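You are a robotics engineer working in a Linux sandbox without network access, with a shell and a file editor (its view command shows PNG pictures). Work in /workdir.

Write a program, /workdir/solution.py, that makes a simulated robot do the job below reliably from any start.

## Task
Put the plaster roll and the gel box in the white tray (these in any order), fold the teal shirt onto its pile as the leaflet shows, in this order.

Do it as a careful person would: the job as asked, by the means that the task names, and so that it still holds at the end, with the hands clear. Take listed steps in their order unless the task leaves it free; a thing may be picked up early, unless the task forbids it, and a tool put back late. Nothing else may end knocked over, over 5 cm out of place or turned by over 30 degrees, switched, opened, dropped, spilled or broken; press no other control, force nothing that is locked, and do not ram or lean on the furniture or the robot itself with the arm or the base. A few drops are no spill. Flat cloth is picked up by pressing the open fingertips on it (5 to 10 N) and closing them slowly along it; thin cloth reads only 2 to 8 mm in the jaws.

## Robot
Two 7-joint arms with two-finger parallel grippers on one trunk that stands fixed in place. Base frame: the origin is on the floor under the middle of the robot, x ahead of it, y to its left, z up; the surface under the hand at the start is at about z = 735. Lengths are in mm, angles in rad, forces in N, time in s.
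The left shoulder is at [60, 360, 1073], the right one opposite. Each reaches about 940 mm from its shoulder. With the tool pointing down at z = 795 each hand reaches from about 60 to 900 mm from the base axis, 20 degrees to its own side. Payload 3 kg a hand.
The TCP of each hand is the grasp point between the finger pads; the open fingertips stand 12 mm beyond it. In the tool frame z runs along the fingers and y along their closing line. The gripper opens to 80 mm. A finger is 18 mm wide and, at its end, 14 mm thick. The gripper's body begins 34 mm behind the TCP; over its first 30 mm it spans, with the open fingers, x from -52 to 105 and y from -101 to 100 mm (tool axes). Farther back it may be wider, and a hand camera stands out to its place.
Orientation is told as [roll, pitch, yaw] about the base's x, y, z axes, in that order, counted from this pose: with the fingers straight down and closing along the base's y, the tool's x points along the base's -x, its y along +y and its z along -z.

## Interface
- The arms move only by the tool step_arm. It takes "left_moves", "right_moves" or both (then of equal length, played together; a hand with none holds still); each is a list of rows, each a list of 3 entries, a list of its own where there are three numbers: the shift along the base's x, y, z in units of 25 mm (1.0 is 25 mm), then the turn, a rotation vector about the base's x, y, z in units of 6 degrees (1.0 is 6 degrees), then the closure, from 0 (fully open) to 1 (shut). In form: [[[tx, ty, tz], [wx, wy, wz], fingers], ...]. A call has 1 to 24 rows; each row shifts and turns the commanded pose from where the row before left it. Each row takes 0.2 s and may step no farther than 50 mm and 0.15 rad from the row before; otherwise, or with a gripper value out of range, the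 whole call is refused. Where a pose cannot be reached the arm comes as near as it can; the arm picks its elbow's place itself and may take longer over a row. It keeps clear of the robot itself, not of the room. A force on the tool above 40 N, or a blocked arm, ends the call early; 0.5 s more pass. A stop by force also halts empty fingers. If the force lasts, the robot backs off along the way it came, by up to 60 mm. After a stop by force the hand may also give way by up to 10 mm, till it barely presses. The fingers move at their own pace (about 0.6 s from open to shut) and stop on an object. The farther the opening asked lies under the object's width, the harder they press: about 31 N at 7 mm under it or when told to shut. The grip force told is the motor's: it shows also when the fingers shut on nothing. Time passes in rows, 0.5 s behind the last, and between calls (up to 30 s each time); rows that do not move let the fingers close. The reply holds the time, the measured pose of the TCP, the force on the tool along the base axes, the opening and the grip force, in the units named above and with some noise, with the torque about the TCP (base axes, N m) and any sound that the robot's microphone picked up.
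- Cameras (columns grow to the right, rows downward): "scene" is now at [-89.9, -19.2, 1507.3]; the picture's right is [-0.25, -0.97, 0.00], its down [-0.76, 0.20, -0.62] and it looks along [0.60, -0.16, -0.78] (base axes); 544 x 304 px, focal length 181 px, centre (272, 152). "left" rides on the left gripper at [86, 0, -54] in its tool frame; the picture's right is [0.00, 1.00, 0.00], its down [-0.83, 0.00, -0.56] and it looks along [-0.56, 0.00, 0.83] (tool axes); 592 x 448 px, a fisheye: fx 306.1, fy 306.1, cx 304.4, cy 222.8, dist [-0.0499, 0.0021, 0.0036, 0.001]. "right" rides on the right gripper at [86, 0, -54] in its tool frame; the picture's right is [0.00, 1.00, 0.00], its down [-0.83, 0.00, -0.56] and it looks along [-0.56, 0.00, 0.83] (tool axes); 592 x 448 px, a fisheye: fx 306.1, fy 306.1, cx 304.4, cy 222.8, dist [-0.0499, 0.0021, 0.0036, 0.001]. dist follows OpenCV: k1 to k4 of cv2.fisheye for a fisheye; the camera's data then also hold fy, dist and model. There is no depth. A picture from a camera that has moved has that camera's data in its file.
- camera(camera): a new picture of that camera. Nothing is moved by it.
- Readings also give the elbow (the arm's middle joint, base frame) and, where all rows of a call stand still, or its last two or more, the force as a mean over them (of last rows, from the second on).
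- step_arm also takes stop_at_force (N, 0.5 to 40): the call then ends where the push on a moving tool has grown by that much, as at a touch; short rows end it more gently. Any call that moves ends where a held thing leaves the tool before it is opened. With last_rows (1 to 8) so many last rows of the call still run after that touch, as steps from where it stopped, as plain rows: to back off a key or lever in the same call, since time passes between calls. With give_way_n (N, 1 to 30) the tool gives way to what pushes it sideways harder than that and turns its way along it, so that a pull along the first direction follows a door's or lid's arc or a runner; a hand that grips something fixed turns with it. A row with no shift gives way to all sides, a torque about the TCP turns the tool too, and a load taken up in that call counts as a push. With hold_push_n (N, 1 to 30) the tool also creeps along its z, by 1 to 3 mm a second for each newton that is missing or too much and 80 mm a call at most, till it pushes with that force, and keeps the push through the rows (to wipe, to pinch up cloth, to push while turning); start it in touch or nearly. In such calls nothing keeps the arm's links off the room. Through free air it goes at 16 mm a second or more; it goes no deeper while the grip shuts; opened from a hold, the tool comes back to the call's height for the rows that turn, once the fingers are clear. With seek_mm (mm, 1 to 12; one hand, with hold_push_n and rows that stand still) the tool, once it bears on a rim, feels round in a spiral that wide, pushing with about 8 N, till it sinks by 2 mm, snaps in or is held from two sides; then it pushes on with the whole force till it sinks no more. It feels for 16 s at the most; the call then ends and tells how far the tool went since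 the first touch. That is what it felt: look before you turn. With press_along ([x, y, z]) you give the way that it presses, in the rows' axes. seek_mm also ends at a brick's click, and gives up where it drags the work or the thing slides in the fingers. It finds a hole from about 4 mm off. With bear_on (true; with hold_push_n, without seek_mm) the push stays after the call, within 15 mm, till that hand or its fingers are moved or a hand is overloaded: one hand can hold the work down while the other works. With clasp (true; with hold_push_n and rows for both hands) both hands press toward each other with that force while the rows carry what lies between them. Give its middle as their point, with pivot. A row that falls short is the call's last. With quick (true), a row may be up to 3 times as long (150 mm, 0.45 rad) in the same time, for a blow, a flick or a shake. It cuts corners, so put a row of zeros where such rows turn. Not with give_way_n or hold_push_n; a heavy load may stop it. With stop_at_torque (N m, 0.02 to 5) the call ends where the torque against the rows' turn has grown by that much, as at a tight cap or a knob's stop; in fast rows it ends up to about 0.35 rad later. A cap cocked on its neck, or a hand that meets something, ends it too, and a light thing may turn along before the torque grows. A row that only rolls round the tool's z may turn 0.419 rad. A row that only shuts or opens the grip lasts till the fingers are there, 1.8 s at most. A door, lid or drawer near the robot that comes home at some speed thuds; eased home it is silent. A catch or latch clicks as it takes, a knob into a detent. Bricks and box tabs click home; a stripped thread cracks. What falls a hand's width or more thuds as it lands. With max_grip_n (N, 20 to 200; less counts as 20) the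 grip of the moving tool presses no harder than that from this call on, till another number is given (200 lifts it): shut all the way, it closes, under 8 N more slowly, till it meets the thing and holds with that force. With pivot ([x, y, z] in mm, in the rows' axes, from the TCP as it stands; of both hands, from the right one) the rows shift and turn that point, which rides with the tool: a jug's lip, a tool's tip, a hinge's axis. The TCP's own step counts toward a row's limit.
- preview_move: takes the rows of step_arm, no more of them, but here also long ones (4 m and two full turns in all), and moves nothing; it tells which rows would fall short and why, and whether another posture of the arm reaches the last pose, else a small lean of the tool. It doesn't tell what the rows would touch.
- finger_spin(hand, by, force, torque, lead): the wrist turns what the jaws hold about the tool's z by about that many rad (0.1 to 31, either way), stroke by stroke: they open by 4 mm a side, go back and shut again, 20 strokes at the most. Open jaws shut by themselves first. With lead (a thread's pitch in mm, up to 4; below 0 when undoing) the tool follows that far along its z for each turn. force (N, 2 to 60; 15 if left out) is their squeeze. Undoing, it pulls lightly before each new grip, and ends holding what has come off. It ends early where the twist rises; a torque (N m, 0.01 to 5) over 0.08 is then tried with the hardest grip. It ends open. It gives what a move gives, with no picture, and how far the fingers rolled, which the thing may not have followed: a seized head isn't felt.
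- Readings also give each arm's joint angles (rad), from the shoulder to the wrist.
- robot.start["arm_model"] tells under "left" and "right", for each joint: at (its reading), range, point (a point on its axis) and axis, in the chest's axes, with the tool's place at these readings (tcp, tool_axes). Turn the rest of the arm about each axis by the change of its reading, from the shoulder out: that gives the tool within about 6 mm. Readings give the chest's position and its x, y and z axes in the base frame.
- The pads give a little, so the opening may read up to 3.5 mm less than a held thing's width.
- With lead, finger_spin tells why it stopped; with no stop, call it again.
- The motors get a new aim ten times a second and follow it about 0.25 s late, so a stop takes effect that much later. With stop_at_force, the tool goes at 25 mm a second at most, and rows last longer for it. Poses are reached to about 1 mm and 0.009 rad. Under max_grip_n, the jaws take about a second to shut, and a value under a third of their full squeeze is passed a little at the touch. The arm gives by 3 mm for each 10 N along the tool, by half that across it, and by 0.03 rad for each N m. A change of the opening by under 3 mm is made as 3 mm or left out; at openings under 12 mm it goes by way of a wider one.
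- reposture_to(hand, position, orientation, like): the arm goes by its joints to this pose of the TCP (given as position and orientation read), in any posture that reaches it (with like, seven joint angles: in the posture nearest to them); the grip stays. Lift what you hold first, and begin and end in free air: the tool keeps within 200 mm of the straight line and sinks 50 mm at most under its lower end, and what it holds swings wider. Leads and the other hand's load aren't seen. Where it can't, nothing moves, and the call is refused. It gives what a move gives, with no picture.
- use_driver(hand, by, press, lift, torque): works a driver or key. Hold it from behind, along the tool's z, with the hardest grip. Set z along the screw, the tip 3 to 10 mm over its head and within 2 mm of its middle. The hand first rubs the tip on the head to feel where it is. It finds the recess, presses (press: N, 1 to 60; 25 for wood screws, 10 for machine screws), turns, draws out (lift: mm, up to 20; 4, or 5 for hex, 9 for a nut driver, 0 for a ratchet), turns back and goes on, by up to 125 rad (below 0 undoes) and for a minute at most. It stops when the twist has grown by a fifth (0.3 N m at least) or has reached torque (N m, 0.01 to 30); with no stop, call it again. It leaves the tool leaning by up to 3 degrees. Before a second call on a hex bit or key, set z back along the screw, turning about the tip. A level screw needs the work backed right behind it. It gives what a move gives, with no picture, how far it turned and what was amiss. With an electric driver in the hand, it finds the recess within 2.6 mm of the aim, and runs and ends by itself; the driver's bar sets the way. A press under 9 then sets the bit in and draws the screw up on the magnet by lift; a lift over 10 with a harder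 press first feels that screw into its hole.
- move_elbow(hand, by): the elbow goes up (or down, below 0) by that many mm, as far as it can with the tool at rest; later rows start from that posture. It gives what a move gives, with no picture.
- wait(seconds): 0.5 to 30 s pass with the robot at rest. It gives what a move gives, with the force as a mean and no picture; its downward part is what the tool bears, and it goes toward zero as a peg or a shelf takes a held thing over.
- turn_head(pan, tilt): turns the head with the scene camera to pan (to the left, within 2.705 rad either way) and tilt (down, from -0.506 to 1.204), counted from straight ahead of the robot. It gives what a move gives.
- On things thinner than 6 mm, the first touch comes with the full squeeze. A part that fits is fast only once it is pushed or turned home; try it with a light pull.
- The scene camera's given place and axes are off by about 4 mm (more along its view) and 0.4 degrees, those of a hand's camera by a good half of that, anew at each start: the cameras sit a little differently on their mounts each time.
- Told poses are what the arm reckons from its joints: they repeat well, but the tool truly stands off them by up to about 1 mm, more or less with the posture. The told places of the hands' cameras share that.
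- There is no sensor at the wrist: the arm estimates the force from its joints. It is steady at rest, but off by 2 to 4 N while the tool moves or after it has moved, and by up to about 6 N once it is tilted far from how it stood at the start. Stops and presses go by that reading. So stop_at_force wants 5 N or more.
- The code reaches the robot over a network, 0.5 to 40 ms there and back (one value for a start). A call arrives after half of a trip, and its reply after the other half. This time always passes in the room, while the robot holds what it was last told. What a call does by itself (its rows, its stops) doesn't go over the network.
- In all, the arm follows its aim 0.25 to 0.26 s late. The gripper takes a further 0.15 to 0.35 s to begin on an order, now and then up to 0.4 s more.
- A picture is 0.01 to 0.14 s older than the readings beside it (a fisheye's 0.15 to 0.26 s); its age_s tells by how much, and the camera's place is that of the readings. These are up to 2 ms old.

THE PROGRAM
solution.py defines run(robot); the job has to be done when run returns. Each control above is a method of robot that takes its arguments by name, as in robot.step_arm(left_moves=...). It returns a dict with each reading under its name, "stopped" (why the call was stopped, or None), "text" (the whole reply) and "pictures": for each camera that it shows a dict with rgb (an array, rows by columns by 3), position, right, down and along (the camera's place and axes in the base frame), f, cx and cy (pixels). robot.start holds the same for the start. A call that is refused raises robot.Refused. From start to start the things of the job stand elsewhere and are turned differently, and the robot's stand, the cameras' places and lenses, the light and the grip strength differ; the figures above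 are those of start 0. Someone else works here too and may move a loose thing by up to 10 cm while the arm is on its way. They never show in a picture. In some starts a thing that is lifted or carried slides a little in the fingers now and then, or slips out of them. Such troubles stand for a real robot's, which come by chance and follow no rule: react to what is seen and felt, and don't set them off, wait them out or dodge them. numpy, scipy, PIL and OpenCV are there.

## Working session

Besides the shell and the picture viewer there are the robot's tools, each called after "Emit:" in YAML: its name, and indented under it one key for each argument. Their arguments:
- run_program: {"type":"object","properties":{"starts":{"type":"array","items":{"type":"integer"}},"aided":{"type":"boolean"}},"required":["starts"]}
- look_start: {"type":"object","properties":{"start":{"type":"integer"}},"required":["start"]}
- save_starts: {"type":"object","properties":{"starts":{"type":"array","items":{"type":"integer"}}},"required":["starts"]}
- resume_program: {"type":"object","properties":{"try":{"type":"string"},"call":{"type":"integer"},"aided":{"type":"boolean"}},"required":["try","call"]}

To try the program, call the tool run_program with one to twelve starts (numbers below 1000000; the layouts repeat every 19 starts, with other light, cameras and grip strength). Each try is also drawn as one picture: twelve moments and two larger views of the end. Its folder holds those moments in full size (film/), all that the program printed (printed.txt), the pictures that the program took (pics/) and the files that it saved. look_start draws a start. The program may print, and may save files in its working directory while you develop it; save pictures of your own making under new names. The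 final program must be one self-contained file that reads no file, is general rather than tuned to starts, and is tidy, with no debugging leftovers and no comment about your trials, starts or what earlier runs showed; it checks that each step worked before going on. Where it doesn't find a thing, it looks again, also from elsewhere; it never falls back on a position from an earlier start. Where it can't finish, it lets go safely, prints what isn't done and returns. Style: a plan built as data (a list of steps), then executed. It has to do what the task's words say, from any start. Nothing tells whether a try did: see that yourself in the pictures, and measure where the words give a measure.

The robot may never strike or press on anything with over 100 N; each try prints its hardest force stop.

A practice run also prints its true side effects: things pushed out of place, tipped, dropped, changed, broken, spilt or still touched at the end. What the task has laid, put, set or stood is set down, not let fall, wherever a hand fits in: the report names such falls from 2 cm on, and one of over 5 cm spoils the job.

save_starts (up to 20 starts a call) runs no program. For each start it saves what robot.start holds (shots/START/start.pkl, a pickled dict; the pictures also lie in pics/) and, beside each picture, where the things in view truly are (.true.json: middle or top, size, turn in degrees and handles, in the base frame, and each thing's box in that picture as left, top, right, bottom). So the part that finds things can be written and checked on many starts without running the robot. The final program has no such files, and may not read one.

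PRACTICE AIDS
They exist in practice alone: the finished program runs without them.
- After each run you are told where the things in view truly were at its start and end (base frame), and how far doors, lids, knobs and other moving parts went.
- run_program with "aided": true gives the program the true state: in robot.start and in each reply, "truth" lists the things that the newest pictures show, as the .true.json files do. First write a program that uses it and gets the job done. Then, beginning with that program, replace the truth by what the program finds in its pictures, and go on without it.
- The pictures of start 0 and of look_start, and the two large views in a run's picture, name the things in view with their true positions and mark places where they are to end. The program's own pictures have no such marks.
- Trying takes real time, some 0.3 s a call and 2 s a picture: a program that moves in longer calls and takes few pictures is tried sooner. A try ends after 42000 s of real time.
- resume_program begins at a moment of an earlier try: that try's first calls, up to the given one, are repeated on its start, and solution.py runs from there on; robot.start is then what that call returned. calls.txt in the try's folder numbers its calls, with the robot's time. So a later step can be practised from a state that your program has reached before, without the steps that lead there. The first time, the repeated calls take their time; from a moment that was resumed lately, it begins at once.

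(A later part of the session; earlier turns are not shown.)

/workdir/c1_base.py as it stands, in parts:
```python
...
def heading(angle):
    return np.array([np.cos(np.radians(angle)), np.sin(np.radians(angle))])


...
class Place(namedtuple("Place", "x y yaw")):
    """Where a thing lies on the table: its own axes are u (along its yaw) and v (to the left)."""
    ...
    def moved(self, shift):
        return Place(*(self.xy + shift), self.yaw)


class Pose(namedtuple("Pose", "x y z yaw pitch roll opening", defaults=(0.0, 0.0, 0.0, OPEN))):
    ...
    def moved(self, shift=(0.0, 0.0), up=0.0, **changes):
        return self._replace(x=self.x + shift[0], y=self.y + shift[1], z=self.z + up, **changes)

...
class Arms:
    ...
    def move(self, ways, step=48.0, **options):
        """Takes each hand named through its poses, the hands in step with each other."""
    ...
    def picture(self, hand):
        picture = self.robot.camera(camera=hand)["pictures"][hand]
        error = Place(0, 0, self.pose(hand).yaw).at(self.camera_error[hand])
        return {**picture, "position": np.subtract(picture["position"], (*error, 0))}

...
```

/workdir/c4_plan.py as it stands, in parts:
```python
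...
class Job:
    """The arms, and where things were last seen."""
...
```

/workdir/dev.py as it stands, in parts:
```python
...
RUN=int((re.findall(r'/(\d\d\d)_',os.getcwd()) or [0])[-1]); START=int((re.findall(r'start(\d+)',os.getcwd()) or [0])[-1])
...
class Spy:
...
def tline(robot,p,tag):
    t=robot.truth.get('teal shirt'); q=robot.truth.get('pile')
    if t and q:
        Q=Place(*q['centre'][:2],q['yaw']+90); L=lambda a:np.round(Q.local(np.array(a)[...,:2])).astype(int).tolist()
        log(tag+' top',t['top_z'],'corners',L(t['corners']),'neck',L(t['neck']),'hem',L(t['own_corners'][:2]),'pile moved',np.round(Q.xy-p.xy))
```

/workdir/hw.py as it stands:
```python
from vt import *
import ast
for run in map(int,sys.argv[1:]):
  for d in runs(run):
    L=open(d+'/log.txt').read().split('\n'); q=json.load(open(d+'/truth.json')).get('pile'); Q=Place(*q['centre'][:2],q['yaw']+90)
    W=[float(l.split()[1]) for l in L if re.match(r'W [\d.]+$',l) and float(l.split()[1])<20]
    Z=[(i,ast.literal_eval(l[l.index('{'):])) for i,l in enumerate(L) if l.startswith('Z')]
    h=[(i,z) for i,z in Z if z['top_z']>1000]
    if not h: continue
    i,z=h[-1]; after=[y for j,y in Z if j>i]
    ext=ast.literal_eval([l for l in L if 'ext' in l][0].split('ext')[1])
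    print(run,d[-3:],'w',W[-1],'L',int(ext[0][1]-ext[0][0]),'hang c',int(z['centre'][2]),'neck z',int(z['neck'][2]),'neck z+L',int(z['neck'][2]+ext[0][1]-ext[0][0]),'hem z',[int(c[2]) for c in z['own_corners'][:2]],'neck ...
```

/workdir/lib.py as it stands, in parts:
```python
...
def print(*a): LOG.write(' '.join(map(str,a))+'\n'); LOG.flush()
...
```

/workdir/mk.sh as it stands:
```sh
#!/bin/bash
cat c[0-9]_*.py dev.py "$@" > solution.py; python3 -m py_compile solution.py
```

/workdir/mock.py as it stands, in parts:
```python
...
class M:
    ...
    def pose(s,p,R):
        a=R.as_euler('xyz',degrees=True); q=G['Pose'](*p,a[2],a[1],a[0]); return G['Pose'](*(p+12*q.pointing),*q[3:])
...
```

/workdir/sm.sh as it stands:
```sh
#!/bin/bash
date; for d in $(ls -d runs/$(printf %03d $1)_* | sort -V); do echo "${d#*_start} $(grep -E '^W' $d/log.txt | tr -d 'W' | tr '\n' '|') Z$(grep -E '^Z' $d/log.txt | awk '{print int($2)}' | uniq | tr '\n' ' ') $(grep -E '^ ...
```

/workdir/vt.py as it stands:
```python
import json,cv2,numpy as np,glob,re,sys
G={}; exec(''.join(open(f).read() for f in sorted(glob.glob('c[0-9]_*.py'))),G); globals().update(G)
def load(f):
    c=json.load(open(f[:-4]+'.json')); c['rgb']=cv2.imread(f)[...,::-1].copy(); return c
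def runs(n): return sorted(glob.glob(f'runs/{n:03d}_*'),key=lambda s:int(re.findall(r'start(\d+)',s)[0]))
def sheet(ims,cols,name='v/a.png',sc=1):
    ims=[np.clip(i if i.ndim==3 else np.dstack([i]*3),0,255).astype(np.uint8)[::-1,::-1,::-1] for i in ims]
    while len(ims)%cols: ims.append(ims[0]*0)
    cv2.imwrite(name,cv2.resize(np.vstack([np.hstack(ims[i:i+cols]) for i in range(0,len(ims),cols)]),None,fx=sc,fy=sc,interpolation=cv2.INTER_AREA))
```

Emit:
run_program:
  starts: [361,362,363,364,365,366,367,368,369,370,371,372]
  aided: true

```text
start 361: the program ran to its end; ended at 226 s after 121 calls; force stops 0; side effects: none; picture: runs/034_start361/film.png
truly, at the start (base frame, mm): plaster roll middle [738.0, 117.0, 747.0], turned 5.0 degrees; shirt tray top [575.0, 210.0, 739.0], turned -83.0 degrees; gel box middle [467.0, 51.0, 748.0], turned -35.0 degrees; teal shirt middle [661.0, -200.0, 737.0], its own corners (two of the hem, then the upper outer ends) [[429.0, -367.0, 737.0], [430.0, -34.0, 737.0], [776.0, 52.0, 738.0], [776.0, -453.0, 738.0]], the middle of its top edge [864.0, -200.0, 737.0], 100% lying open; white tray middle [575.0, 210.0, 750.0], turned -83.0 degrees; red tape gun middle [589.0, 404.0, 764.0], turned 10.0 degrees; folded teal shirt middle [596.0, -560.0, 766.0], turned -97.0 degrees; folded teal shirt middle [593.0, -574.0, 745.0], turned -99.0 degrees; brown carton right wall middle [555.0, 610.0, 739.0], turned to 2.0 degrees (shut 90.0, open 0.0); brown carton right top flap middle [638.0, 610.0, 739.0], turned to -0.0 degrees (shut 90.0, open 0.0); brown carton right bottom flap middle [473.0, 610.0, 739.0], turned to -0.0 degrees (shut 90.0, open 0.0); brown carton back wall middle [555.0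, 640.0, 746.0], turned to 178.0 degrees (shut 90.0, open 0.0)
truly, at the end (base frame, mm): plaster roll middle [614.0, 215.0, 751.0], turned 12.0 degrees; shirt tray top [575.0, 210.0, 739.0], turned -83.0 degrees; gel box middle [541.0, 203.0, 752.0], turned -84.0 degrees; teal shirt middle [539.0, -552.0, 789.0], its own corners (two of the hem, then the upper outer ends) [[623.0, -540.0, 787.0], [621.0, -581.0, 780.0], [574.0, -524.0, 797.0], [569.0, -592.0, 789.0]], the middle of its top edge [665.0, -562.0, 778.0], 26% lying open; folded teal shirt middle [596.0, -560.0, 766.0], turned -97.0 degrees; folded teal shirt middle [593.0, -574.0, 745.0], turned -99.0 degrees; red tape gun middle [589.0, 404.0, 764.0], turned 10.0 degrees; white tray middle [575.0, 210.0, 750.0], turned -83.0 degrees; brown carton right bottom flap middle [473.0, 610.0, 739.0], turned to -0.0 degrees (shut 90.0, open 0.0); brown carton right wall middle [555.0, 610.0, 739.0], turned to 2.0 degrees (shut 90.0, open 0.0); brown carton back bottom flap middle [469.0, 640.0, 746.0], turned to 0.0 degrees (shut 90.0, open 0.0); brown carton back wall middle [555.0, 640.0, 746.0], turned to 178.0 degrees (shut 90.0, open 0.0)
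truly, parts that move: brown carton right wall turns from 90 (shut) to 0 (open) degrees: 2 at the start, 2 to 2 on the way, 2 at the end; brown carton right top flap turns from 90 (shut) to 0 (open) degrees: -0 at the start, -0 to -0 on the way, -0 at the end; brown carton right bottom flap turns from 90 (shut) to 0 (open) degrees: -0 at the start, -0 to -0 on the way, -0 at the end; brown carton back wall turns from 90 (shut) to 0 (open) degrees: 178 at the start, 178 to 178 on the way, 178 at the end; brown carton back top flap turns from 90 (shut) to 0 (open) degrees: 0 at the start, 0 to 0 on the way, 0 at the end; brown carton back bottom flap turns from 90 (shut) to 0 (open) degrees: 0 at the start, 0 to 0 on the way, 0 at the end
Stopped: the shirt does not lie square on the pile.
Not done: see that the shirt lies square on the pile

start 362: the program ran to its end; ended at 204 s after 110 calls; force stops 0; side effects: none; picture: runs/034_start362/film.png
truly, at the start (base frame, mm): plaster roll middle [553.0, -22.0, 747.0], turned -94.0 degrees; shirt tray top [586.0, 109.0, 739.0], turned -88.0 degrees; gel box middle [543.0, -94.0, 748.0], turned 16.0 degrees; teal shirt middle [661.0, -300.0, 737.0], its own corners (two of the hem, then the upper outer ends) [[429.0, -467.0, 737.0], [430.0, -134.0, 737.0], [776.0, -48.0, 738.0], [776.0, -553.0, 738.0]], the middle of its top edge [864.0, -300.0, 737.0], 100% lying open; white tray middle [586.0, 109.0, 750.0], turned -88.0 degrees; red tape gun middle [589.0, 304.0, 764.0], turned 10.0 degrees; folded teal shirt middle [556.0, -722.0, 766.0], turned -77.0 degrees; folded teal shirt middle [558.0, -724.0, 745.0], turned -80.0 degrees
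truly, at the end (base frame, mm): plaster roll middle [627.0, 107.0, 751.0], turned -42.0 degrees; shirt tray top [586.0, 109.0, 739.0], turned -88.0 degrees; gel box middle [555.0, 107.0, 752.0], turned -89.0 degrees; teal shirt middle [548.0, -730.0, 792.0], its own corners (two of the hem, then the upper outer ends) [[622.0, -684.0, 782.0], [642.0, -759.0, 779.0], [579.0, -719.0, 795.0], [576.0, -770.0, 791.0]], the middle of its top edge [672.0, -710.0, 778.0], 28% lying open; folded teal shirt middle [556.0, -722.0, 766.0], turned -77.0 degrees; folded teal shirt middle [558.0, -724.0, 745.0], turned -80.0 degrees; red tape gun middle [589.0, 304.0, 764.0], turned 10.0 degrees; brown carton right bottom flap middle [473.0, 510.0, 739.0], turned to -0.0 degrees (shut 90.0, open 0.0); brown carton back bottom flap middle [469.0, 540.0, 746.0], turned to 0.0 degrees (shut 90.0, open 0.0); brown carton right wall middle [555.0, 510.0, 739.0], turned to 2.0 degrees (shut 90.0, open 0.0); brown carton back wall middle [555.0, 540.0, 746.0], turned to 178.0 degrees (shut 90.0, open 0.0); white tray middle [586.0, 109.0, 750.0], turned -88.0 degrees; brown carton right top flap middle [638.0, 510.0, 739.0], turned to -0.0 degrees (shut 90.0, open 0.0); brown carton back top flap middle [641.0, 540.0, 746.0], turned to 0.0 degrees (shut 90.0, open 0.0)
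truly, parts that move: brown carton back top flap turns from 90 (shut) to 0 (open) degrees: 0 at the start, 0 to 0 on the way, 0 at the end; brown carton back wall turns from 90 (shut) to 0 (open) degrees: 178 at the start, 178 to 178 on the way, 178 at the end; brown carton right wall turns from 90 (shut) to 0 (open) degrees: 2 at the start, 2 to 2 on the way, 2 at the end; brown carton right bottom flap turns from 90 (shut) to 0 (open) degrees: -0 at the start, -0 to -0 on the way, -0 at the end; brown carton back bottom flap turns from 90 (shut) to 0 (open) degrees: 0 at the start, 0 to 0 on the way, 0 at the end; brown carton right top flap turns from 90 (shut) to 0 (open) degrees: -0 at the start, -0 to -0 on the way, -0 at the end
The roll and the box are in the tray, and the shirt lies folded on its pile.

start 363: the program ran to its end; ended at 268 s after 120 calls; force stops 0; side effects: none; picture: runs/034_start363/film.png
truly, at the start (base frame, mm): plaster roll middle [379.0, 72.0, 747.0], turned -92.0 degrees; shirt tray top [488.0, 260.0, 739.0], turned -86.0 degrees; gel box middle [526.0, 75.0, 748.0], turned 27.0 degrees; teal shirt middle [611.0, -150.0, 737.0], its own corners (two of the hem, then the upper outer ends) [[379.0, -317.0, 737.0], [380.0, 16.0, 737.0], [726.0, 102.0, 738.0], [726.0, -403.0, 738.0]], the middle of its top edge [814.0, -150.0, 737.0], 100% lying open; white tray middle [488.0, 260.0, 750.0], turned -86.0 degrees; red tape gun middle [539.0, 454.0, 764.0], turned 10.0 degrees; folded teal shirt middle [530.0, -563.0, 766.0], turned -100.0 degrees; folded teal shirt middle [527.0, -575.0, 745.0], turned -103.0 degrees
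truly, at the end (base frame, mm): plaster roll middle [528.0, 259.0, 751.0], turned -88.0 degrees; shirt tray top [488.0, 260.0, 739.0], turned -86.0 degrees; gel box middle [458.0, 253.0, 752.0], turned -86.0 degrees; teal shirt middle [496.0, -557.0, 790.0], its own corners (two of the hem, then the upper outer ends) [[597.0, -520.0, 780.0], [577.0, -603.0, 780.0], [536.0, -506.0, 792.0], [499.0, -613.0, 785.0]], the middle of its top edge [619.0, -572.0, 778.0], 27% lying open; folded teal shirt middle [530.0, -563.0, 766.0], turned -100.0 degrees; folded teal shirt middle [527.0, -575.0, 745.0], turned -103.0 degrees; white tray middle [488.0, 260.0, 750.0], turned -86.0 degrees; red tape gun middle [539.0, 454.0, 764.0], turned 10.0 degrees; brown carton right bottom flap middle [423.0, 660.0, 739.0], turned to -0.0 degrees (shut 90.0, open 0.0); brown carton right wall middle [505.0, 660.0, 739.0], turned to 2.0 degrees (shut 90.0, open 0.0)
truly, parts that move: brown carton right wall turns from 90 (shut) to 0 (open) degrees: 2 at the start, 2 to 2 on the way, 2 at the end; brown carton right top flap turns from 90 (shut) to 0 (open) degrees: -0 at the start, -0 to -0 on the way, -0 at the end; brown carton right bottom flap turns from 90 (shut) to 0 (open) degrees: -0 at the start, -0 to -0 on the way, -0 at the end; brown carton back wall turns from 90 (shut) to 0 (open) degrees: 178 at the start, 178 to 178 on the way, 178 at the end; brown carton back top flap turns from 90 (shut) to 0 (open) degrees: 0 at the start, 0 to 0 on the way, 0 at the end; brown carton back bottom flap turns from 90 (shut) to 0 (open) degrees: 0 at the start, 0 to 0 on the way, 0 at the end
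The roll and the box are in the tray, and the shirt lies folded on its pile.

start 364: the program ran to its end; ended at 211 s after 112 calls; force stops 0; side effects: none; picture: runs/034_start364/film.png
truly, at the start (base frame, mm): plaster roll middle [546.0, 47.0, 747.0], turned -104.0 degrees; shirt tray top [555.0, 173.0, 739.0], turned -93.0 degrees; gel box middle [636.0, 40.0, 748.0], turned -162.0 degrees; teal shirt middle [711.0, -200.0, 737.0], its own corners (two of the hem, then the upper outer ends) [[480.0, -367.0, 737.0], [480.0, -34.0, 737.0], [826.0, 52.0, 738.0], [826.0, -452.0, 738.0]], the middle of its top edge [914.0, -200.0, 737.0], 100% lying open; white tray middle [555.0, 173.0, 750.0], turned -93.0 degrees; red tape gun middle [639.0, 404.0, 764.0], turned 10.0 degrees
truly, at the end (base frame, mm): plaster roll middle [594.0, 174.0, 751.0], turned -65.0 degrees; shirt tray top [555.0, 173.0, 739.0], turned -93.0 degrees; gel box middle [522.0, 176.0, 752.0], turned 87.0 degrees; teal shirt middle [635.0, -558.0, 791.0], its own corners (two of the hem, then the upper outer ends) [[719.0, -542.0, 782.0], [719.0, -605.0, 786.0], [665.0, -510.0, 805.0], [658.0, -614.0, 787.0]], the middle of its top edge [762.0, -552.0, 790.0], 26% lying open; folded teal shirt middle [644.0, -560.0, 766.0], turned -89.0 degrees; folded teal shirt middle [643.0, -568.0, 745.0], turned -91.0 degrees; white tray middle [555.0, 173.0, 750.0], turned -93.0 degrees; red tape gun middle [639.0, 404.0, 764.0], turned 10.0 degrees; brown carton right bottom flap middle [523.0, 610.0, 739.0], turned to -0.0 degrees (shut 90.0, open 0.0); brown carton back bottom flap middle [519.0, 640.0, 746.0], turned to 0.0 degrees (shut 90.0, open 0.0);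 brown carton right wall middle [605.0, 610.0, 739.0], turned to 2.0 degrees (shut 90.0, open 0.0)
truly, parts that move: brown carton right wall turns from 90 (shut) to 0 (open) degrees: 2 at the start, 2 to 2 on the way, 2 at the end; brown carton right bottom flap turns from 90 (shut) to 0 (open) degrees: -0 at the start, -0 to -0 on the way, -0 at the end; brown carton back bottom flap turns from 90 (shut) to 0 (open) degrees: 0 at the start, 0 to 0 on the way, 0 at the end
The roll and the box are in the tray, and the shirt lies folded on its pile.

start 365: the program ran to its end; ended at 226 s after 119 calls; force stops 0; side effects: none; picture: runs/034_start365/film.png
truly, at the start (base frame, mm): plaster roll middle [493.0, 25.0, 747.0], turned -103.0 degrees; shirt tray top [590.0, 201.0, 739.0], turned -119.0 degrees; gel box middle [577.0, 31.0, 748.0], turned 0.0 degrees; teal shirt middle [661.0, -200.0, 737.0], its own corners (two of the hem, then the upper outer ends) [[429.0, -367.0, 737.0], [430.0, -34.0, 737.0], [776.0, 52.0, 738.0], [776.0, -453.0, 738.0]], the middle of its top edge [864.0, -200.0, 737.0], 100% lying open; red tape gun middle [589.0, 404.0, 764.0], turned 10.0 degrees; white tray middle [590.0, 201.0, 750.0], turned -119.0 degrees; folded teal shirt middle [558.0, -556.0, 766.0], turned -88.0 degrees; brown carton right top flap middle [638.0, 610.0, 739.0], turned to -0.0 degrees (shut 90.0, open 0.0); brown carton right wall middle [555.0, 610.0, 739.0], turned to 2.0 degrees (shut 90.0, open 0.0); folded teal shirt middle [557.0, -564.0, 745.0], turned -90.0 degrees
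truly, at the end (base frame, mm): plaster roll middle [621.0, 180.0, 751.0], turned -131.0 degrees; shirt tray top [590.0, 201.0, 739.0], turned -119.0 degrees; gel box middle [560.0, 213.0, 752.0], turned -119.0 degrees; teal shirt middle [512.0, -551.0, 788.0], its own corners (two of the hem, then the upper outer ends) [[593.0, -520.0, 785.0], [588.0, -615.0, 781.0], [542.0, -495.0, 797.0], [542.0, -604.0, 786.0]], the middle of its top edge [646.0, -543.0, 778.0], 28% lying open; folded teal shirt middle [558.0, -556.0, 766.0], turned -88.0 degrees; folded teal shirt middle [557.0, -564.0, 745.0], turned -90.0 degrees; red tape gun middle [589.0, 404.0, 764.0], turned 10.0 degrees; white tray middle [590.0, 201.0, 750.0], turned -119.0 degrees; brown carton right bottom flap middle [473.0, 610.0, 739.0], turned to -0.0 degrees (shut 90.0, open 0.0); brown carton right wall middle [555.0, 610.0, 739.0], turned to 2.0 degrees (shut 90.0, open 0.0); brown carton back bottom flap middle [469.0, 640.0, 746.0], turned to 0.0 degrees (shut 90.0, open 0.0); brown carton back wall middle [555.0, 640.0, 746.0], turned to 178.0 degrees (shut 90.0, open 0.0)
truly, parts that move: brown carton right top flap turns from 90 (shut) to 0 (open) degrees: -0 at the start, -0 to -0 on the way, -0 at the end; brown carton right wall turns from 90 (shut) to 0 (open) degrees: 2 at the start, 2 to 2 on the way, 2 at the end; brown carton back wall turns from 90 (shut) to 0 (open) degrees: 178 at the start, 178 to 178 on the way, 178 at the end; brown carton back top flap turns from 90 (shut) to 0 (open) degrees: 0 at the start, 0 to 0 on the way, 0 at the end; brown carton back bottom flap turns from 90 (shut) to 0 (open) degrees: 0 at the start, 0 to 0 on the way, 0 at the end; brown carton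 right bottom flap turns from 90 (shut) to 0 (open) degrees: -0 at the start, -0 to -0 on the way, -0 at the end
Stopped: the shirt does not lie square on the pile.
Not done: see that the shirt lies square on the pile

start 366: the program ran to its end; ended at 215 s after 117 calls; force stops 0; side effects: none; picture: runs/034_start366/film.png
truly, at the start (base frame, mm): plaster roll middle [537.0, 46.0, 747.0], turned -126.0 degrees; shirt tray top [546.0, 180.0, 739.0], turned -86.0 degrees; gel box middle [766.0, 127.0, 748.0], turned -107.0 degrees; teal shirt middle [711.0, -200.0, 737.0], its own corners (two of the hem, then the upper outer ends) [[480.0, -367.0, 737.0], [480.0, -34.0, 737.0], [826.0, 52.0, 738.0], [826.0, -452.0, 738.0]], the middle of its top edge [914.0, -200.0, 737.0], 100% lying open; white tray middle [546.0, 180.0, 750.0], turned -86.0 degrees; red tape gun middle [639.0, 404.0, 764.0], turned 10.0 degrees; folded teal shirt middle [639.0, -604.0, 766.0], turned -118.0 degrees; folded teal shirt middle [632.0, -606.0, 745.0], turned -120.0 degrees
truly, at the end (base frame, mm): plaster roll middle [585.0, 182.0, 751.0], turned -89.0 degrees; shirt tray top [546.0, 180.0, 739.0], turned -86.0 degrees; gel box middle [513.0, 172.0, 752.0], turned -86.0 degrees; teal shirt middle [626.0, -599.0, 791.0], its own corners (two of the hem, then the upper outer ends) [[735.0, -599.0, 782.0], [669.0, -668.0, 779.0], [667.0, -594.0, 798.0], [617.0, -647.0, 794.0]], the middle of its top edge [734.0, -664.0, 788.0], 27% lying open; folded teal shirt middle [639.0, -604.0, 766.0], turned -118.0 degrees; folded teal shirt middle [632.0, -606.0, 745.0], turned -120.0 degrees; white tray middle [546.0, 180.0, 750.0], turned -86.0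 degrees; red tape gun middle [639.0, 404.0, 764.0], turned 10.0 degrees; brown carton right bottom flap middle [523.0, 610.0, 739.0], turned to -0.0 degrees (shut 90.0, open 0.0); brown carton back bottom flap middle [519.0, 640.0, 746.0], turned to 0.0 degrees (shut 90.0, open 0.0); brown carton right wall middle [605.0, 610.0, 739.0], turned to 2.0 degrees (shut 90.0, open 0.0)
truly, parts that move: brown carton right bottom flap turns from 90 (shut) to 0 (open) degrees: -0 at the start, -0 to -0 on the way, -0 at the end; brown carton back bottom flap turns from 90 (shut) to 0 (open) degrees: 0 at the start, 0 to 0 on the way, 0 at the end; brown carton right wall turns from 90 (shut) to 0 (open) degrees: 2 at the start, 2 to 2 on the way, 2 at the end
The roll and the box are in the tray, and the shirt lies folded on its pile.

start 367: the program ran to its end; ended at 230 s after 122 calls; force stops 0; side effects: none; picture: runs/034_start367/film.png
truly, at the start (base frame, mm): plaster roll middle [597.0, 0.0, 747.0], turned -71.0 degrees; shirt tray top [545.0, 173.0, 739.0], turned -90.0 degrees; gel box middle [732.0, 99.0, 748.0], turned -8.0 degrees; teal shirt middle [711.0, -200.0, 737.0], its own corners (two of the hem, then the upper outer ends) [[479.0, -367.0, 737.0], [480.0, -34.0, 737.0], [826.0, 52.0, 738.0], [826.0, -453.0, 738.0]], the middle of its top edge [914.0, -200.0, 737.0], 100% lying open; white tray middle [545.0, 173.0, 750.0], turned -90.0 degrees; red tape gun middle [639.0, 404.0, 764.0], turned 10.0 degrees; folded teal shirt middle [581.0, -552.0, 766.0], turned -86.0 degrees; folded teal shirt middle [583.0, -558.0, 745.0], turned -89.0 degrees
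truly, at the end (base frame, mm): plaster roll middle [585.0, 174.0, 751.0], turned -70.0 degrees; shirt tray top [545.0, 173.0, 739.0], turned -90.0 degrees; gel box middle [515.0, 174.0, 752.0], turned -90.0 degrees; teal shirt middle [540.0, -554.0, 791.0], its own corners (two of the hem, then the upper outer ends) [[623.0, -541.0, 785.0], [624.0, -574.0, 779.0], [558.0, -503.0, 795.0], [573.0, -593.0, 786.0]], the middle of its top edge [666.0, -546.0, 786.0], 26% lying open; folded teal shirt middle [581.0, -552.0, 766.0], turned -86.0 degrees; folded teal shirt middle [583.0, -558.0, 745.0], turned -89.0 degrees; white tray middle [545.0, 173.0, 750.0], turned -90.0 degrees; red tape gun middle [639.0, 404.0, 764.0], turned 10.0 degrees; brown carton right bottom flap middle [523.0, 610.0, 739.0], turned to -0.0 degrees (shut 90.0, open 0.0); brown carton back bottom flap middle [519.0, 640.0, 746.0], turned to 0.0 degrees (shut 90.0, open 0.0); brown carton right wall middle [605.0, 610.0, 739.0], turned to 2.0 degrees (shut 90.0, open 0.0)
truly, parts that move: brown carton right wall turns from 90 (shut) to 0 (open) degrees: 2 at the start, 2 to 2 on the way, 2 at the end; brown carton right bottom flap turns from 90 (shut) to 0 (open) degrees: -0 at the start, -0 to -0 on the way, -0 at the end; brown carton back bottom flap turns from 90 (shut) to 0 (open) degrees: 0 at the start, 0 to 0 on the way, 0 at the end
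The roll and the box are in the tray, and the shirt lies folded on its pile.

start 368: the program ran to its end; ended at 215 s after 114 calls; force stops 0; side effects: none; picture: runs/034_start368/film.png
truly, at the start (base frame, mm): plaster roll middle [386.0, 77.0, 747.0], turned -114.0 degrees; shirt tray top [515.0, 235.0, 739.0], turned -71.0 degrees; gel box middle [577.0, 102.0, 748.0], turned 10.0 degrees; teal shirt middle [611.0, -150.0, 737.0], its own corners (two of the hem, then the upper outer ends) [[379.0, -317.0, 737.0], [380.0, 16.0, 737.0], [726.0, 102.0, 738.0], [726.0, -403.0, 738.0]], the middle of its top edge [814.0, -150.0, 737.0], 100% lying open; red tape gun middle [539.0, 454.0, 764.0], turned 10.0 degrees; white tray middle [515.0, 235.0, 750.0], turned -71.0 degrees; folded teal shirt middle [528.0, -509.0, 766.0], turned -93.0 degrees; folded teal shirt middle [526.0, -521.0, 745.0], turned -96.0 degrees
truly, at the end (base frame, mm): plaster roll middle [551.0, 246.0, 751.0], turned -95.0 degrees; shirt tray top [515.0, 235.0, 739.0], turned -71.0 degrees; gel box middle [486.0, 226.0, 752.0], turned -71.0 degrees; teal shirt middle [514.0, -504.0, 791.0], its own corners (two of the hem, then the upper outer ends) [[602.0, -494.0, 785.0], [585.0, -551.0, 779.0], [563.0, -464.0, 801.0], [538.0, -552.0, 799.0]], the middle of its top edge [641.0, -507.0, 778.0], 27% lying open; folded teal shirt middle [528.0, -509.0, 766.0], turned -93.0 degrees; folded teal shirt middle [526.0, -521.0, 745.0], turned -96.0 degrees; white tray middle [515.0, 235.0, 750.0], turned -71.0 degrees; red tape gun middle [539.0, 454.0, 764.0], turned 10.0 degrees; brown carton right bottom flap middle [423.0, 660.0, 739.0], turned to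 -0.0 degrees (shut 90.0, open 0.0); brown carton right wall middle [505.0, 660.0, 739.0], turned to 2.0 degrees (shut 90.0, open 0.0)
truly, parts that move: brown carton right top flap turns from 90 (shut) to 0 (open) degrees: -0 at the start, -0 to -0 on the way, -0 at the end; brown carton right wall turns from 90 (shut) to 0 (open) degrees: 2 at the start, 2 to 2 on the way, 2 at the end; brown carton back top flap turns from 90 (shut) to 0 (open) degrees: 0 at the start, 0 to 0 on the way, 0 at the end; brown carton back wall turns from 90 (shut) to 0 (open) degrees: 178 at the start, 178 to 178 on the way, 178 at the end; brown carton right bottom flap turns from 90 (shut) to 0 (open) degrees: -0 at the start, -0 to -0 on the way, -0 at the end
The roll and the box are in the tray, and the shirt lies folded on its pile.

start 369: the program ran to its end; ended at 238 s after 131 calls; force stops 0; side effects: none; picture: runs/034_start369/film.png
truly, at the start (base frame, mm): plaster roll middle [389.0, -2.0, 747.0], turned -107.0 degrees; shirt tray top [466.0, 133.0, 739.0], turned -75.0 degrees; gel box middle [484.0, 6.0, 748.0], turned -7.0 degrees; teal shirt middle [611.0, -250.0, 737.0], its own corners (two of the hem, then the upper outer ends) [[379.0, -417.0, 737.0], [380.0, -84.0, 737.0], [726.0, 2.0, 738.0], [726.0, -503.0, 738.0]], the middle of its top edge [814.0, -250.0, 737.0], 100% lying open; red tape gun middle [539.0, 354.0, 764.0], turned 10.0 degrees; folded teal shirt middle [500.0, -582.0, 766.0], turned -95.0 degrees; folded teal shirt middle [498.0, -595.0, 745.0], turned -97.0 degrees; white tray middle [466.0, 133.0, 750.0], turned -75.0 degrees
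truly, at the end (base frame, mm): plaster roll middle [502.0, 143.0, 751.0], turned -129.0 degrees; shirt tray top [466.0, 133.0, 739.0], turned -75.0 degrees; gel box middle [436.0, 125.0, 752.0], turned -75.0 degrees; teal shirt middle [469.0, -585.0, 791.0], its own corners (two of the hem, then the upper outer ends) [[554.0, -561.0, 783.0], [543.0, -643.0, 780.0], [504.0, -563.0, 799.0], [487.0, -620.0, 790.0]], the middle of its top edge [593.0, -600.0, 778.0], 27% lying open; folded teal shirt middle [500.0, -582.0, 766.0], turned -95.0 degrees; folded teal shirt middle [498.0, -595.0, 745.0], turned -97.0 degrees; red tape gun middle [539.0, 354.0, 764.0], turned 10.0 degrees; white tray middle [466.0, 133.0, 750.0], turned -75.0 degrees; brown carton right bottom flap middle [423.0, 560.0, 739.0], turned to -0.0 degrees (shut 90.0, open 0.0); brown carton right wall middle [505.0, 560.0, 739.0], turned to 2.0 degrees (shut 90.0, open 0.0); brown carton back bottom flap middle [419.0, 590.0, 746.0], turned to 0.0 degrees (shut 90.0, open 0.0); brown carton back wall middle [505.0, 590.0, 746.0], turned to 178.0 degrees (shut 90.0, open 0.0); brown carton right top flap middle [588.0, 560.0, 739.0], turned to -0.0 degrees (shut 90.0, open 0.0); brown carton back top flap middle [591.0, 590.0, 746.0], turned to 0.0 degrees (shut 90.0, open 0.0)
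truly, parts that move: brown carton right wall turns from 90 (shut) to 0 (open) degrees: 2 at the start, 2 to 2 on the way, 2 at the end; brown carton right bottom flap turns from 90 (shut) to 0 (open) degrees: -0 at the start, -0 to -0 on the way, -0 at the end; brown carton back wall turns from 90 (shut) to 0 (open) degrees: 178 at the start, 178 to 178 on the way, 178 at the end; brown carton back bottom flap turns from 90 (shut) to 0 (open) degrees: 0 at the start, 0 to 0 on the way, 0 at the end; brown carton right top flap turns from 90 (shut) to 0 (open) degrees: -0 at the start, -0 to -0 on the way, -0 at the end; brown carton back top flap turns from 90 (shut) to 0 (open) degrees: 0 at the start, 0 to 0 on the way, 0 at the end
The roll and the box are in the tray, and the shirt lies folded on its pile.

start 370: the program ran to its end; ended at 215 s after 111 calls; force stops 0; side effects: none; picture: runs/034_start370/film.png
truly, at the start (base frame, mm): plaster roll middle [577.0, -14.0, 747.0], turned -118.0 degrees; shirt tray top [521.0, 129.0, 739.0], turned -94.0 degrees; gel box middle [621.0, -92.0, 748.0], turned 0.0 degrees; teal shirt middle [661.0, -300.0, 737.0], its own corners (two of the hem, then the upper outer ends) [[429.0, -467.0, 737.0], [430.0, -134.0, 737.0], [776.0, -48.0, 738.0], [776.0, -553.0, 738.0]], the middle of its top edge [864.0, -300.0, 737.0], 100% lying open; red tape gun middle [589.0, 304.0, 764.0], turned 10.0 degrees; white tray middle [521.0, 129.0, 750.0], turned -94.0 degrees; brown carton right top flap middle [638.0, 510.0, 739.0], turned to -0.0 degrees (shut 90.0, open 0.0); brown carton right wall middle [555.0, 510.0, 739.0], turned to 2.0 degrees (shut 90.0, open 0.0); brown carton back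 top flap middle [641.0, 540.0, 746.0], turned to 0.0 degrees (shut 90.0, open 0.0); brown carton back wall middle [555.0, 540.0, 746.0], turned to 178.0 degrees (shut 90.0, open 0.0)
truly, at the end (base frame, mm): plaster roll middle [560.0, 124.0, 751.0], turned -101.0 degrees; shirt tray top [521.0, 129.0, 739.0], turned -94.0 degrees; gel box middle [492.0, 129.0, 752.0], turned -94.0 degrees; teal shirt middle [532.0, -679.0, 790.0], its own corners (two of the hem, then the upper outer ends) [[619.0, -647.0, 781.0], [623.0, -718.0, 781.0], [552.0, -650.0, 790.0], [566.0, -724.0, 794.0]], the middle of its top edge [659.0, -665.0, 782.0], 27% lying open; folded teal shirt middle [550.0, -680.0, 766.0], turned -81.0 degrees; folded teal shirt middle [552.0, -683.0, 745.0], turned -84.0 degrees; red tape gun middle [589.0, 304.0, 764.0], turned 10.0 degrees; brown carton right bottom flap middle [473.0, 510.0, 739.0], turned to -0.0 degrees (shut 90.0, open 0.0); brown carton back bottom flap middle [469.0, 540.0, 746.0], turned to 0.0 degrees (shut 90.0, open 0.0); white tray middle [521.0, 129.0, 750.0], turned -94.0 degrees; brown carton right wall middle [555.0, 510.0, 739.0], turned to 2.0 degrees (shut 90.0, open 0.0); brown carton back wall middle [555.0, 540.0, 746.0], turned to 178.0 degrees (shut 90.0, open 0.0); brown carton right top flap middle [638.0, 510.0, 739.0], turned to -0.0 degrees (shut 90.0, open 0.0); brown carton back top flap middle [641.0, 540.0, 746.0], turned to 0.0 degrees (shut 90.0, open 0.0)
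truly, parts that move: brown carton right top flap turns from 90 (shut) to 0 (open) degrees: -0 at the start, -0 to -0 on the way, -0 at the end; brown carton right wall turns from 90 (shut) to 0 (open) degrees: 2 at the start, 2 to 2 on the way, 2 at the end; brown carton back top flap turns from 90 (shut) to 0 (open) degrees: 0 at the start, 0 to 0 on the way, 0 at the end; brown carton back wall turns from 90 (shut) to 0 (open) degrees: 178 at the start, 178 to 178 on the way, 178 at the end; brown carton right bottom flap turns from 90 (shut) to 0 (open) degrees: -0 at the start, -0 to -0 on the way, -0 at the end; brown carton back bottom flap turns from 90 (shut) to 0 (open) degrees: 0 at the start, 0 to 0 on the way, 0 at the end
The roll and the box are in the tray, and the shirt lies folded on its pile.

start 371: the program ran to its end; ended at 246 s after 120 calls; force stops 0; side effects: none; picture: runs/034_start371/film.png
truly, at the start (base frame, mm): plaster roll middle [433.0, 81.0, 747.0], turned -117.0 degrees; shirt tray top [604.0, 189.0, 739.0], turned -62.0 degrees; gel box middle [540.0, 7.0, 748.0], turned -1.0 degrees; teal shirt middle [661.0, -200.0, 737.0], its own corners (two of the hem, then the upper outer ends) [[429.0, -367.0, 737.0], [430.0, -34.0, 737.0], [776.0, 52.0, 738.0], [776.0, -453.0, 738.0]], the middle of its top edge [864.0, -200.0, 737.0], 100% lying open; white tray middle [604.0, 189.0, 750.0], turned -62.0 degrees; red tape gun middle [589.0, 404.0, 764.0], turned 10.0 degrees; folded teal shirt middle [552.0, -592.0, 766.0], turned -95.0 degrees; folded teal shirt middle [549.0, -605.0, 745.0], turned -98.0 degrees
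truly, at the end (base frame, mm): plaster roll middle [638.0, 204.0, 751.0], turned -90.0 degrees; shirt tray top [604.0, 189.0, 739.0], turned -62.0 degrees; gel box middle [576.0, 173.0, 752.0], turned -62.0 degrees; teal shirt middle [468.0, -582.0, 784.0], its own corners (two of the hem, then the upper outer ends) [[548.0, -577.0, 789.0], [539.0, -616.0, 781.0], [504.0, -535.0, 803.0], [484.0, -632.0, 790.0]], the middle of its top edge [584.0, -589.0, 778.0], 22% lying open; folded teal shirt middle [552.0, -592.0, 766.0], turned -95.0 degrees; folded teal shirt middle [549.0, -605.0, 745.0], turned -98.0 degrees; red tape gun middle [589.0, 404.0, 764.0], turned 10.0 degrees; white tray middle [604.0, 189.0, 750.0], turned -62.0 degrees; brown carton right bottom flap middle [473.0, 610.0, 739.0], turned to -0.0 degrees (shut 90.0, open 0.0); brown carton right wall middle [555.0, 610.0, 739.0], turned to 2.0 degrees (shut 90.0, open 0.0); brown carton back bottom flap middle [469.0, 640.0, 746.0], turned to 0.0 degrees (shut 90.0, open 0.0); brown carton back wall middle [555.0, 640.0, 746.0], turned to 178.0 degrees (shut 90.0, open 0.0)
truly, parts that move: brown carton right top flap turns from 90 (shut) to 0 (open) degrees: -0 at the start, -0 to -0 on the way, -0 at the end; brown carton right wall turns from 90 (shut) to 0 (open) degrees: 2 at the start, 2 to 2 on the way, 2 at the end; brown carton back top flap turns from 90 (shut) to 0 (open) degrees: 0 at the start, 0 to 0 on the way, 0 at the end; brown carton right bottom flap turns from 90 (shut) to 0 (open) degrees: -0 at the start, -0 to -0 on the way, -0 at the end; brown carton back wall turns from 90 (shut) to 0 (open) degrees: 178 at the start, 178 to 178 on the way, 178 at the end; brown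 carton back bottom flap turns from 90 (shut) to 0 (open) degrees: 0 at the start, 0 to 0 on the way, 0 at the end
Stopped: the shirt does not lie square on the pile.
Not done: see that the shirt lies square on the pile

start 372: the program ran to its end; ended at 221 s after 114 calls; force stops 0; side effects: none; picture: runs/034_start372/film.png
truly, at the start (base frame, mm): plaster roll middle [410.0, -15.0, 747.0], turned -83.0 degrees; shirt tray top [514.0, 152.0, 739.0], turned -101.0 degrees; gel box middle [495.0, -24.0, 748.0], turned -13.0 degrees; teal shirt middle [611.0, -250.0, 737.0], its own corners (two of the hem, then the upper outer ends) [[379.0, -417.0, 737.0], [380.0, -84.0, 737.0], [726.0, 2.0, 738.0], [726.0, -503.0, 738.0]], the middle of its top edge [814.0, -250.0, 737.0], 100% lying open; folded teal shirt middle [502.0, -600.0, 766.0], turned -95.0 degrees; white tray middle [514.0, 152.0, 750.0], turned -101.0 degrees; folded teal shirt middle [500.0, -613.0, 745.0], turned -98.0 degrees; red tape gun middle [539.0, 354.0, 764.0], turned 10.0 degrees
truly, at the end (base frame, mm): plaster roll middle [552.0, 146.0, 751.0], turned -95.0 degrees; shirt tray top [514.0, 152.0, 739.0], turned -101.0 degrees; gel box middle [486.0, 161.0, 752.0], turned -101.0 degrees; teal shirt middle [483.0, -594.0, 790.0], its own corners (two of the hem, then the upper outer ends) [[573.0, -572.0, 784.0], [569.0, -645.0, 779.0], [516.0, -538.0, 805.0], [507.0, -647.0, 790.0]], the middle of its top edge [606.0, -602.0, 778.0], 28% lying open; folded teal shirt middle [502.0, -600.0, 766.0], turned -95.0 degrees; folded teal shirt middle [500.0, -613.0, 745.0], turned -98.0 degrees; red tape gun middle [539.0, 354.0, 764.0], turned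 10.0 degrees; white tray middle [514.0, 152.0, 750.0], turned -101.0 degrees; brown carton right bottom flap middle [423.0, 560.0, 739.0], turned to -0.0 degrees (shut 90.0, open 0.0); brown carton right wall middle [505.0, 560.0, 739.0], turned to 2.0 degrees (shut 90.0, open 0.0); brown carton back bottom flap middle [419.0, 590.0, 746.0], turned to 0.0 degrees (shut 90.0, open 0.0); brown carton back wall middle [505.0, 590.0, 746.0], turned to 178.0 degrees (shut 90.0, open 0.0); brown carton right top flap middle [588.0, 560.0, 739.0], turned to -0.0 degrees (shut 90.0, open 0.0); brown carton back top flap middle [591.0, 590.0, 746.0], turned to 0.0 degrees (shut 90.0, open 0.0)
truly, parts that move: brown carton right top flap turns from 90 (shut) to 0 (open) degrees: -0 at the start, -0 to -0 on the way, -0 at the end; brown carton right wall turns from 90 (shut) to 0 (open) degrees: 2 at the start, 2 to 2 on the way, 2 at the end; brown carton back top flap turns from 90 (shut) to 0 (open) degrees: 0 at the start, 0 to 0 on the way, 0 at the end; brown carton back wall turns from 90 (shut) to 0 (open) degrees: 178 at the start, 178 to 178 on the way, 178 at the end; brown carton back bottom flap turns from 90 (shut) to 0 (open) degrees: 0 at the start, 0 to 0 on the way, 0 at the end; brown carton right bottom flap turns from 90 (shut) to 0 (open) degrees: -0 at the start, -0 to -0 on the way, -0 at the end
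The roll and the box are in the tray, and the shirt lies folded on its pile.
```

```bash
cd /workdir && ./sm.sh 34; python3 top.py 34; sed -i "s/ext=ast.literal_eval(\[l for l in L if 'ext' in l\]\[0\]/ext=ast.literal_eval([l for l in L[:i] if 'ext' in l][-1]/" hw.py; python3 hw.py 34; for d in runs/034_start3{61,63,65,67,69,71}; do echo ${d#*start} $(grep ext $d/log.txt | sed 's/.*ext//;s/\.0//g'| tr -d ',[]' | tr '\n' '|'); done
```

```text
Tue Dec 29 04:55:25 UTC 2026
361  3.4 3.4| 3.1 3.4| 6.3 5.7| 9.8| 11.5| 75.9| 75.5| 75.3| Z743 775 779 774 776 1047 854 816 815  L [88 87 87 88 83] R [87 92 92 61 91]  -108 113 -89 88   [[78 60] [-139 88] [-136 -89] [79 -63]] neck [69 6] hem [[24 23] [27 -18]]  [-1 -1]
362  3.1 3.1| 3.1 3.1| 6.8 5.4| 8.8| 75.1| 75.8| 75.8| Z743 742 774 770 773 1033 846 824 818  L [95 95 91 87 81] R [90 95 97 98 95]  -107 111 -94 94   [[109 -91] [110 66] [-88 93] [-102 -95]] neck [116 -14] hem [[73 22] [75 -55]]  [1 -2]
363  4.4 3.2| 3.7 3.4| 4.6 6.1| 8.8| 9.4| 76.2| 75.8| 76.3| Z743 753 768 771 775 1044 848 823 816  L [84 85 86 86 87] R [99 98 93 88 86]  -107 109 -91 91   [[100 61] [-117 92] [-125 -93] [92 -74]] neck [89 7] hem [[59 54] [53 -31]]  [-1 -2]
364  3.8 2.4| 3.8 3.5| 4.3 6.8| 9.7| 75.9| 75.6| 75.3| Z743 766 767 772 1038 855 825 815  L [94 97 94 94 92] R [33 91 89 85 75]  -108 107 -95 94   [[114 -72] [134 50] [-94 99] [-97 -84]] neck [118 6] hem [[75 17] [74 -46]]  [-1 -3]
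365  3.6 3.0| 4.8 3.6| 3.0 3.9| 9.3| 10.2| 76.2| 75.9| 75.3| Z743 753 758 772 776 1045 854 817 810  L [99 100 95 92 88] R [93 97 96 92 89]  -117 119 -97 97   [[89 -66] [92 70] [-128 107] [-142 -81]] neck [88 10] hem [[36 35] [28 -60]]  [-0 -2]
366  3.0 3.0| 2.7 3.0| 4.3 5.9| 10.0| 75.9| 75.6| 75.6| Z743 774 771 773 1036 857 823 817  L [88 90 88 84 74] R [99 101 98 96 92]  -109 110 -96 97   [[118 56] [-97 89] [-107 -97] [112 -66]] neck [112 -8] hem [[82 49] [57 -42]]  [-0 -0]
367  3.8 3.4| 3.5 4.5| 4.2 6.4| 9.6| 10.9| 75.1| 76.0| 75.1| Z743 742 760 767 771 777 1044 853 827 818  L [88 90 89 88 82] R [93 98 97 94 90]  -108 113 -92 94   [[88 -66] [93 54] [-124 93] [-125 -94]] neck [85 0] hem [[43 8] [41 -25]]  [0 -1]
368  3.8 3.5| 3.5 3.8| 6.4 7.0| 9.9| 76.3| 75.7| 76.0| Z743 762 767 771 1034 843 818 814  L [90 93 93 95 92] R [93 93 89 84 76]  -108 115 -92 93   [[131 61] [-102 98] [-107 -82] [109 -70]] neck [113 8] hem [[73 19] [59 -39]]  [-1 -3]
369  4.8 4.1| 3.1 2.4| 5.1 5.8| 9.9| 11.2| 76.2| 76.2| 75.5| Z743 765 776 771 775 1043 862 821 816  L [94 94 89 87 84] R [92 97 97 94 91]  -107 114 -95 95   [[112 40] [-115 92] [-121 -94] [91 -86]] neck [94 -10] hem [[52 26] [48 -57]]  [-2 -1]
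370  3.4 2.4| 4.3 5.3| 6.0 5.5| 10.1| 75.6| 75.6| 75.4| Z743 769 766 772 1036 842 816 810  L [104 102 96 89 81] R [84 91 93 93 92]  -108 114 -95 94   [[101 -81] [116 68] [-106 98] [-116 -79]] neck [110 -2] hem [[73 22] [66 -49]]  [0 -3]
371  3.0 2.5| 3.9 3.7| 6.2 3.0| 8.3| 10.8| 76.4| 76.1| 76.1| Z743 754 771 778 1044 857 825 824  L [98 96 93 91 87] R [91 91 86 82 71]  -112 113 -92 91   [[40 39] [-161 89] [-156 -84] [42 -59]] neck [32 6] hem [[-5 15] [-11 -25]]  [1 -2]
372  3.2 3.2| 3.1 3.1| 5.3 5.4| 9.0| 75.7| 76.2| 75.8| Z743 754 768 772 1038 846 820 812  L [85 87 91 92 90] R [97 99 97 92 86]  -107 114 -93 94   [[105 76] [-104 98] [-116 -88] [105 -74]] neck [104 7] hem [[68 34] [71 -39]]  [1 -2]
start369/log.txt:! stopped 13.6 stopped in row 4 (left hand): the held thing left the tool; the commanded pose is now the measured one
34 361 w 11.5 L 217 hang c 972 neck z 860 neck z+L 1077 hem z [894, 891] neck u [94, 71, 68]
34 362 w 8.8 L 218 hang c 949 neck z 833 neck z+L 1051 hem z [860, 858] neck u [115, 114, 115]
34 363 w 9.4 L 211 hang c 968 neck z 865 neck z+L 1076 hem z [870, 880] neck u [98, 93, 89]
34 364 w 9.7 L 215 hang c 951 neck z 838 neck z+L 1053 hem z [857, 854] neck u [118, 117, 118]
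34 365 w 10.2 L 230 hang c 964 neck z 847 neck z+L 1077 hem z [890, 888] neck u [103, 89, 88]
34 366 w 10.0 L 219 hang c 950 neck z 835 neck z+L 1054 hem z [844, 858] neck u [107, 107, 112]
34 367 w 10.9 L 216 hang c 960 neck z 854 neck z+L 1070 hem z [873, 874] neck u [110, 84, 85]
34 368 w 9.9 L 223 hang c 946 neck z 830 neck z+L 1053 hem z [859, 855] neck u [119, 114, 112]
34 369 w 11.2 L 216 hang c 962 neck z 853 neck z+L 1069 hem z [881, 872] neck u [101, 96, 94]
34 370 w 10.1 L 222 hang c 951 neck z 843 neck z+L 1065 hem z [858, 858] neck u [112, 110, 110]
34 371 w 10.8 L 220 hang c 958 neck z 842 neck z+L 1062 hem z [868, 884] neck u [101, 32, 31]
34 372 w 9.0 L 221 hang c 954 neck z 842 neck z+L 1063 hem z [857, 864] neck u [105, 105, 103]
361 -108 113 -89 88| -111 106 -88 88| -137 88 -88 84|
363 -107 109 -91 91| -107 104 -89 88| -124 88 -92 84|
365 -117 119 -97 97| -115 115 -97 97| -135 93 -86 101|
367 -108 113 -92 94| -109 107 -91 93| -132 88 -93 88|
369 -107 114 -95 95| -106 110 -95 94| -124 93 -96 87|
371 -112 113 -92 91| -110 110 -92 91| -145 88 -82 81|
```

View /workdir/v/a.png

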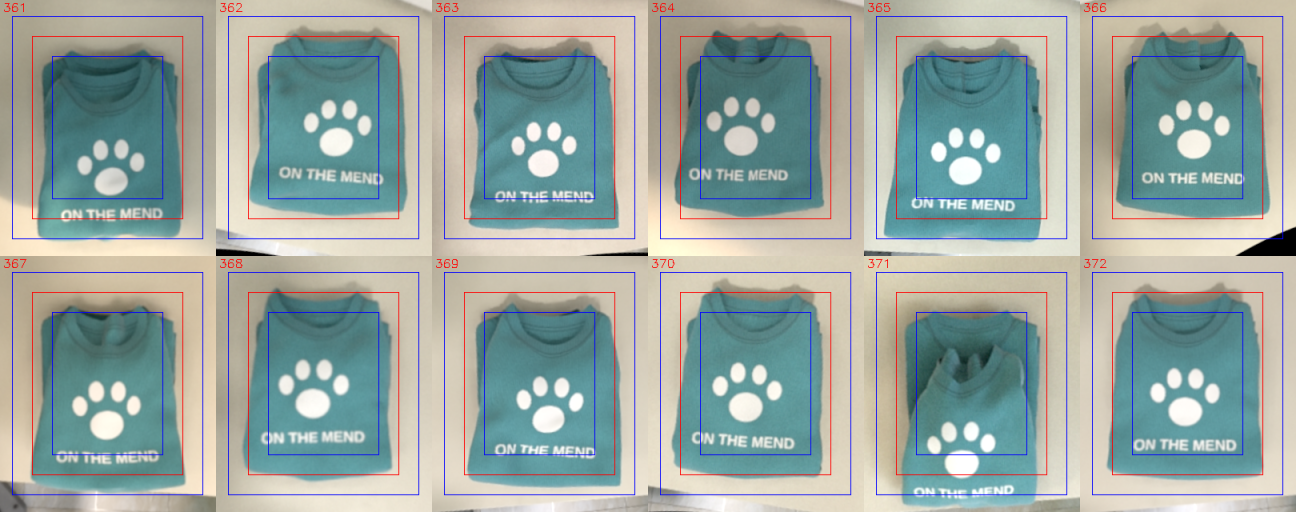

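```bash
cd /workdir && for s in 371 361 367; do t=$(grep -A12 -E '^Z 10[0-9][0-9]' runs/034_start$s/log.txt | grep -B1 -m1 -E '^Z 8' | head -1 | awk '{print $2}'); echo $s $t $(grep " $t s step_arm" runs/034_start$s/calls.txt); done; cat > ry.py <<'E'
# resume just before the release; rows = (back, up, roll, opening) from the laid pose, one list a call
def run(robot):
    robot=Spy(robot); job=Job(robot); arms=job.arms; arms.opening['right']=0
    laid=arms.pose('right'); forward=heading(laid.yaw+90); n=0
    job.pile=Place(*(laid.xy+forward*48),laid.yaw+90)
    for part in WAYS[RUN]:
        arms.move({'right':[laid.moved(-b*forward,u,roll=r,opening=o) for b,u,r,o in part]})
        cv2.imwrite(f'r{n}.png',arms.picture('right')['rgb'][...,::-1]); n+=1; tline(robot,job.pile,'T')
    for l in [l for l in open('log.txt') if l.startswith('T')]: print(l.replace(',','').replace('corners','').split('pile')[0].strip())
E
cat > ryv.py <<'E'
OP=[(5,5,52,24)]*2
W=lambda rows,o=76:[(*r,o) for r in rows]
END=[(108,5,0),(124,7,0),(126,100,0),(30,180,0)]
WAYS={35:[OP,W([(10,8,46),(22,13,39),(36,15,32)]),W([(50,15,24),(62,9,16),(76,6,8)]),W([(92,5,0)]+END)],
36:[OP,W([(4,8,46),(4,13,38),(6,16,30),(10,16,22),(14,14,14),(20,12,6)]),W([(30,10,0),(45,8,0),(60,6,0)]),W([(76,5,0),(92,5,0)]+END)],
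37:[OP,W([(4,8,46),(4,13,38),(6,16,30),(10,16,22),(14,16,14),(18,16,6),(22,18,-2),(26,20,-10),(30,22,-18)]),W([(45,20,-18),(60,18,-18)]),W([(76,14,-12),(92,9,-6)]+END)]}
E
./mk.sh ry.py ryv.py
```

```text
371 177.9 92 177.9 s step_arm
361 176.1 94 176.1 s step_arm
367 187.2 95 187.2 s step_arm
```

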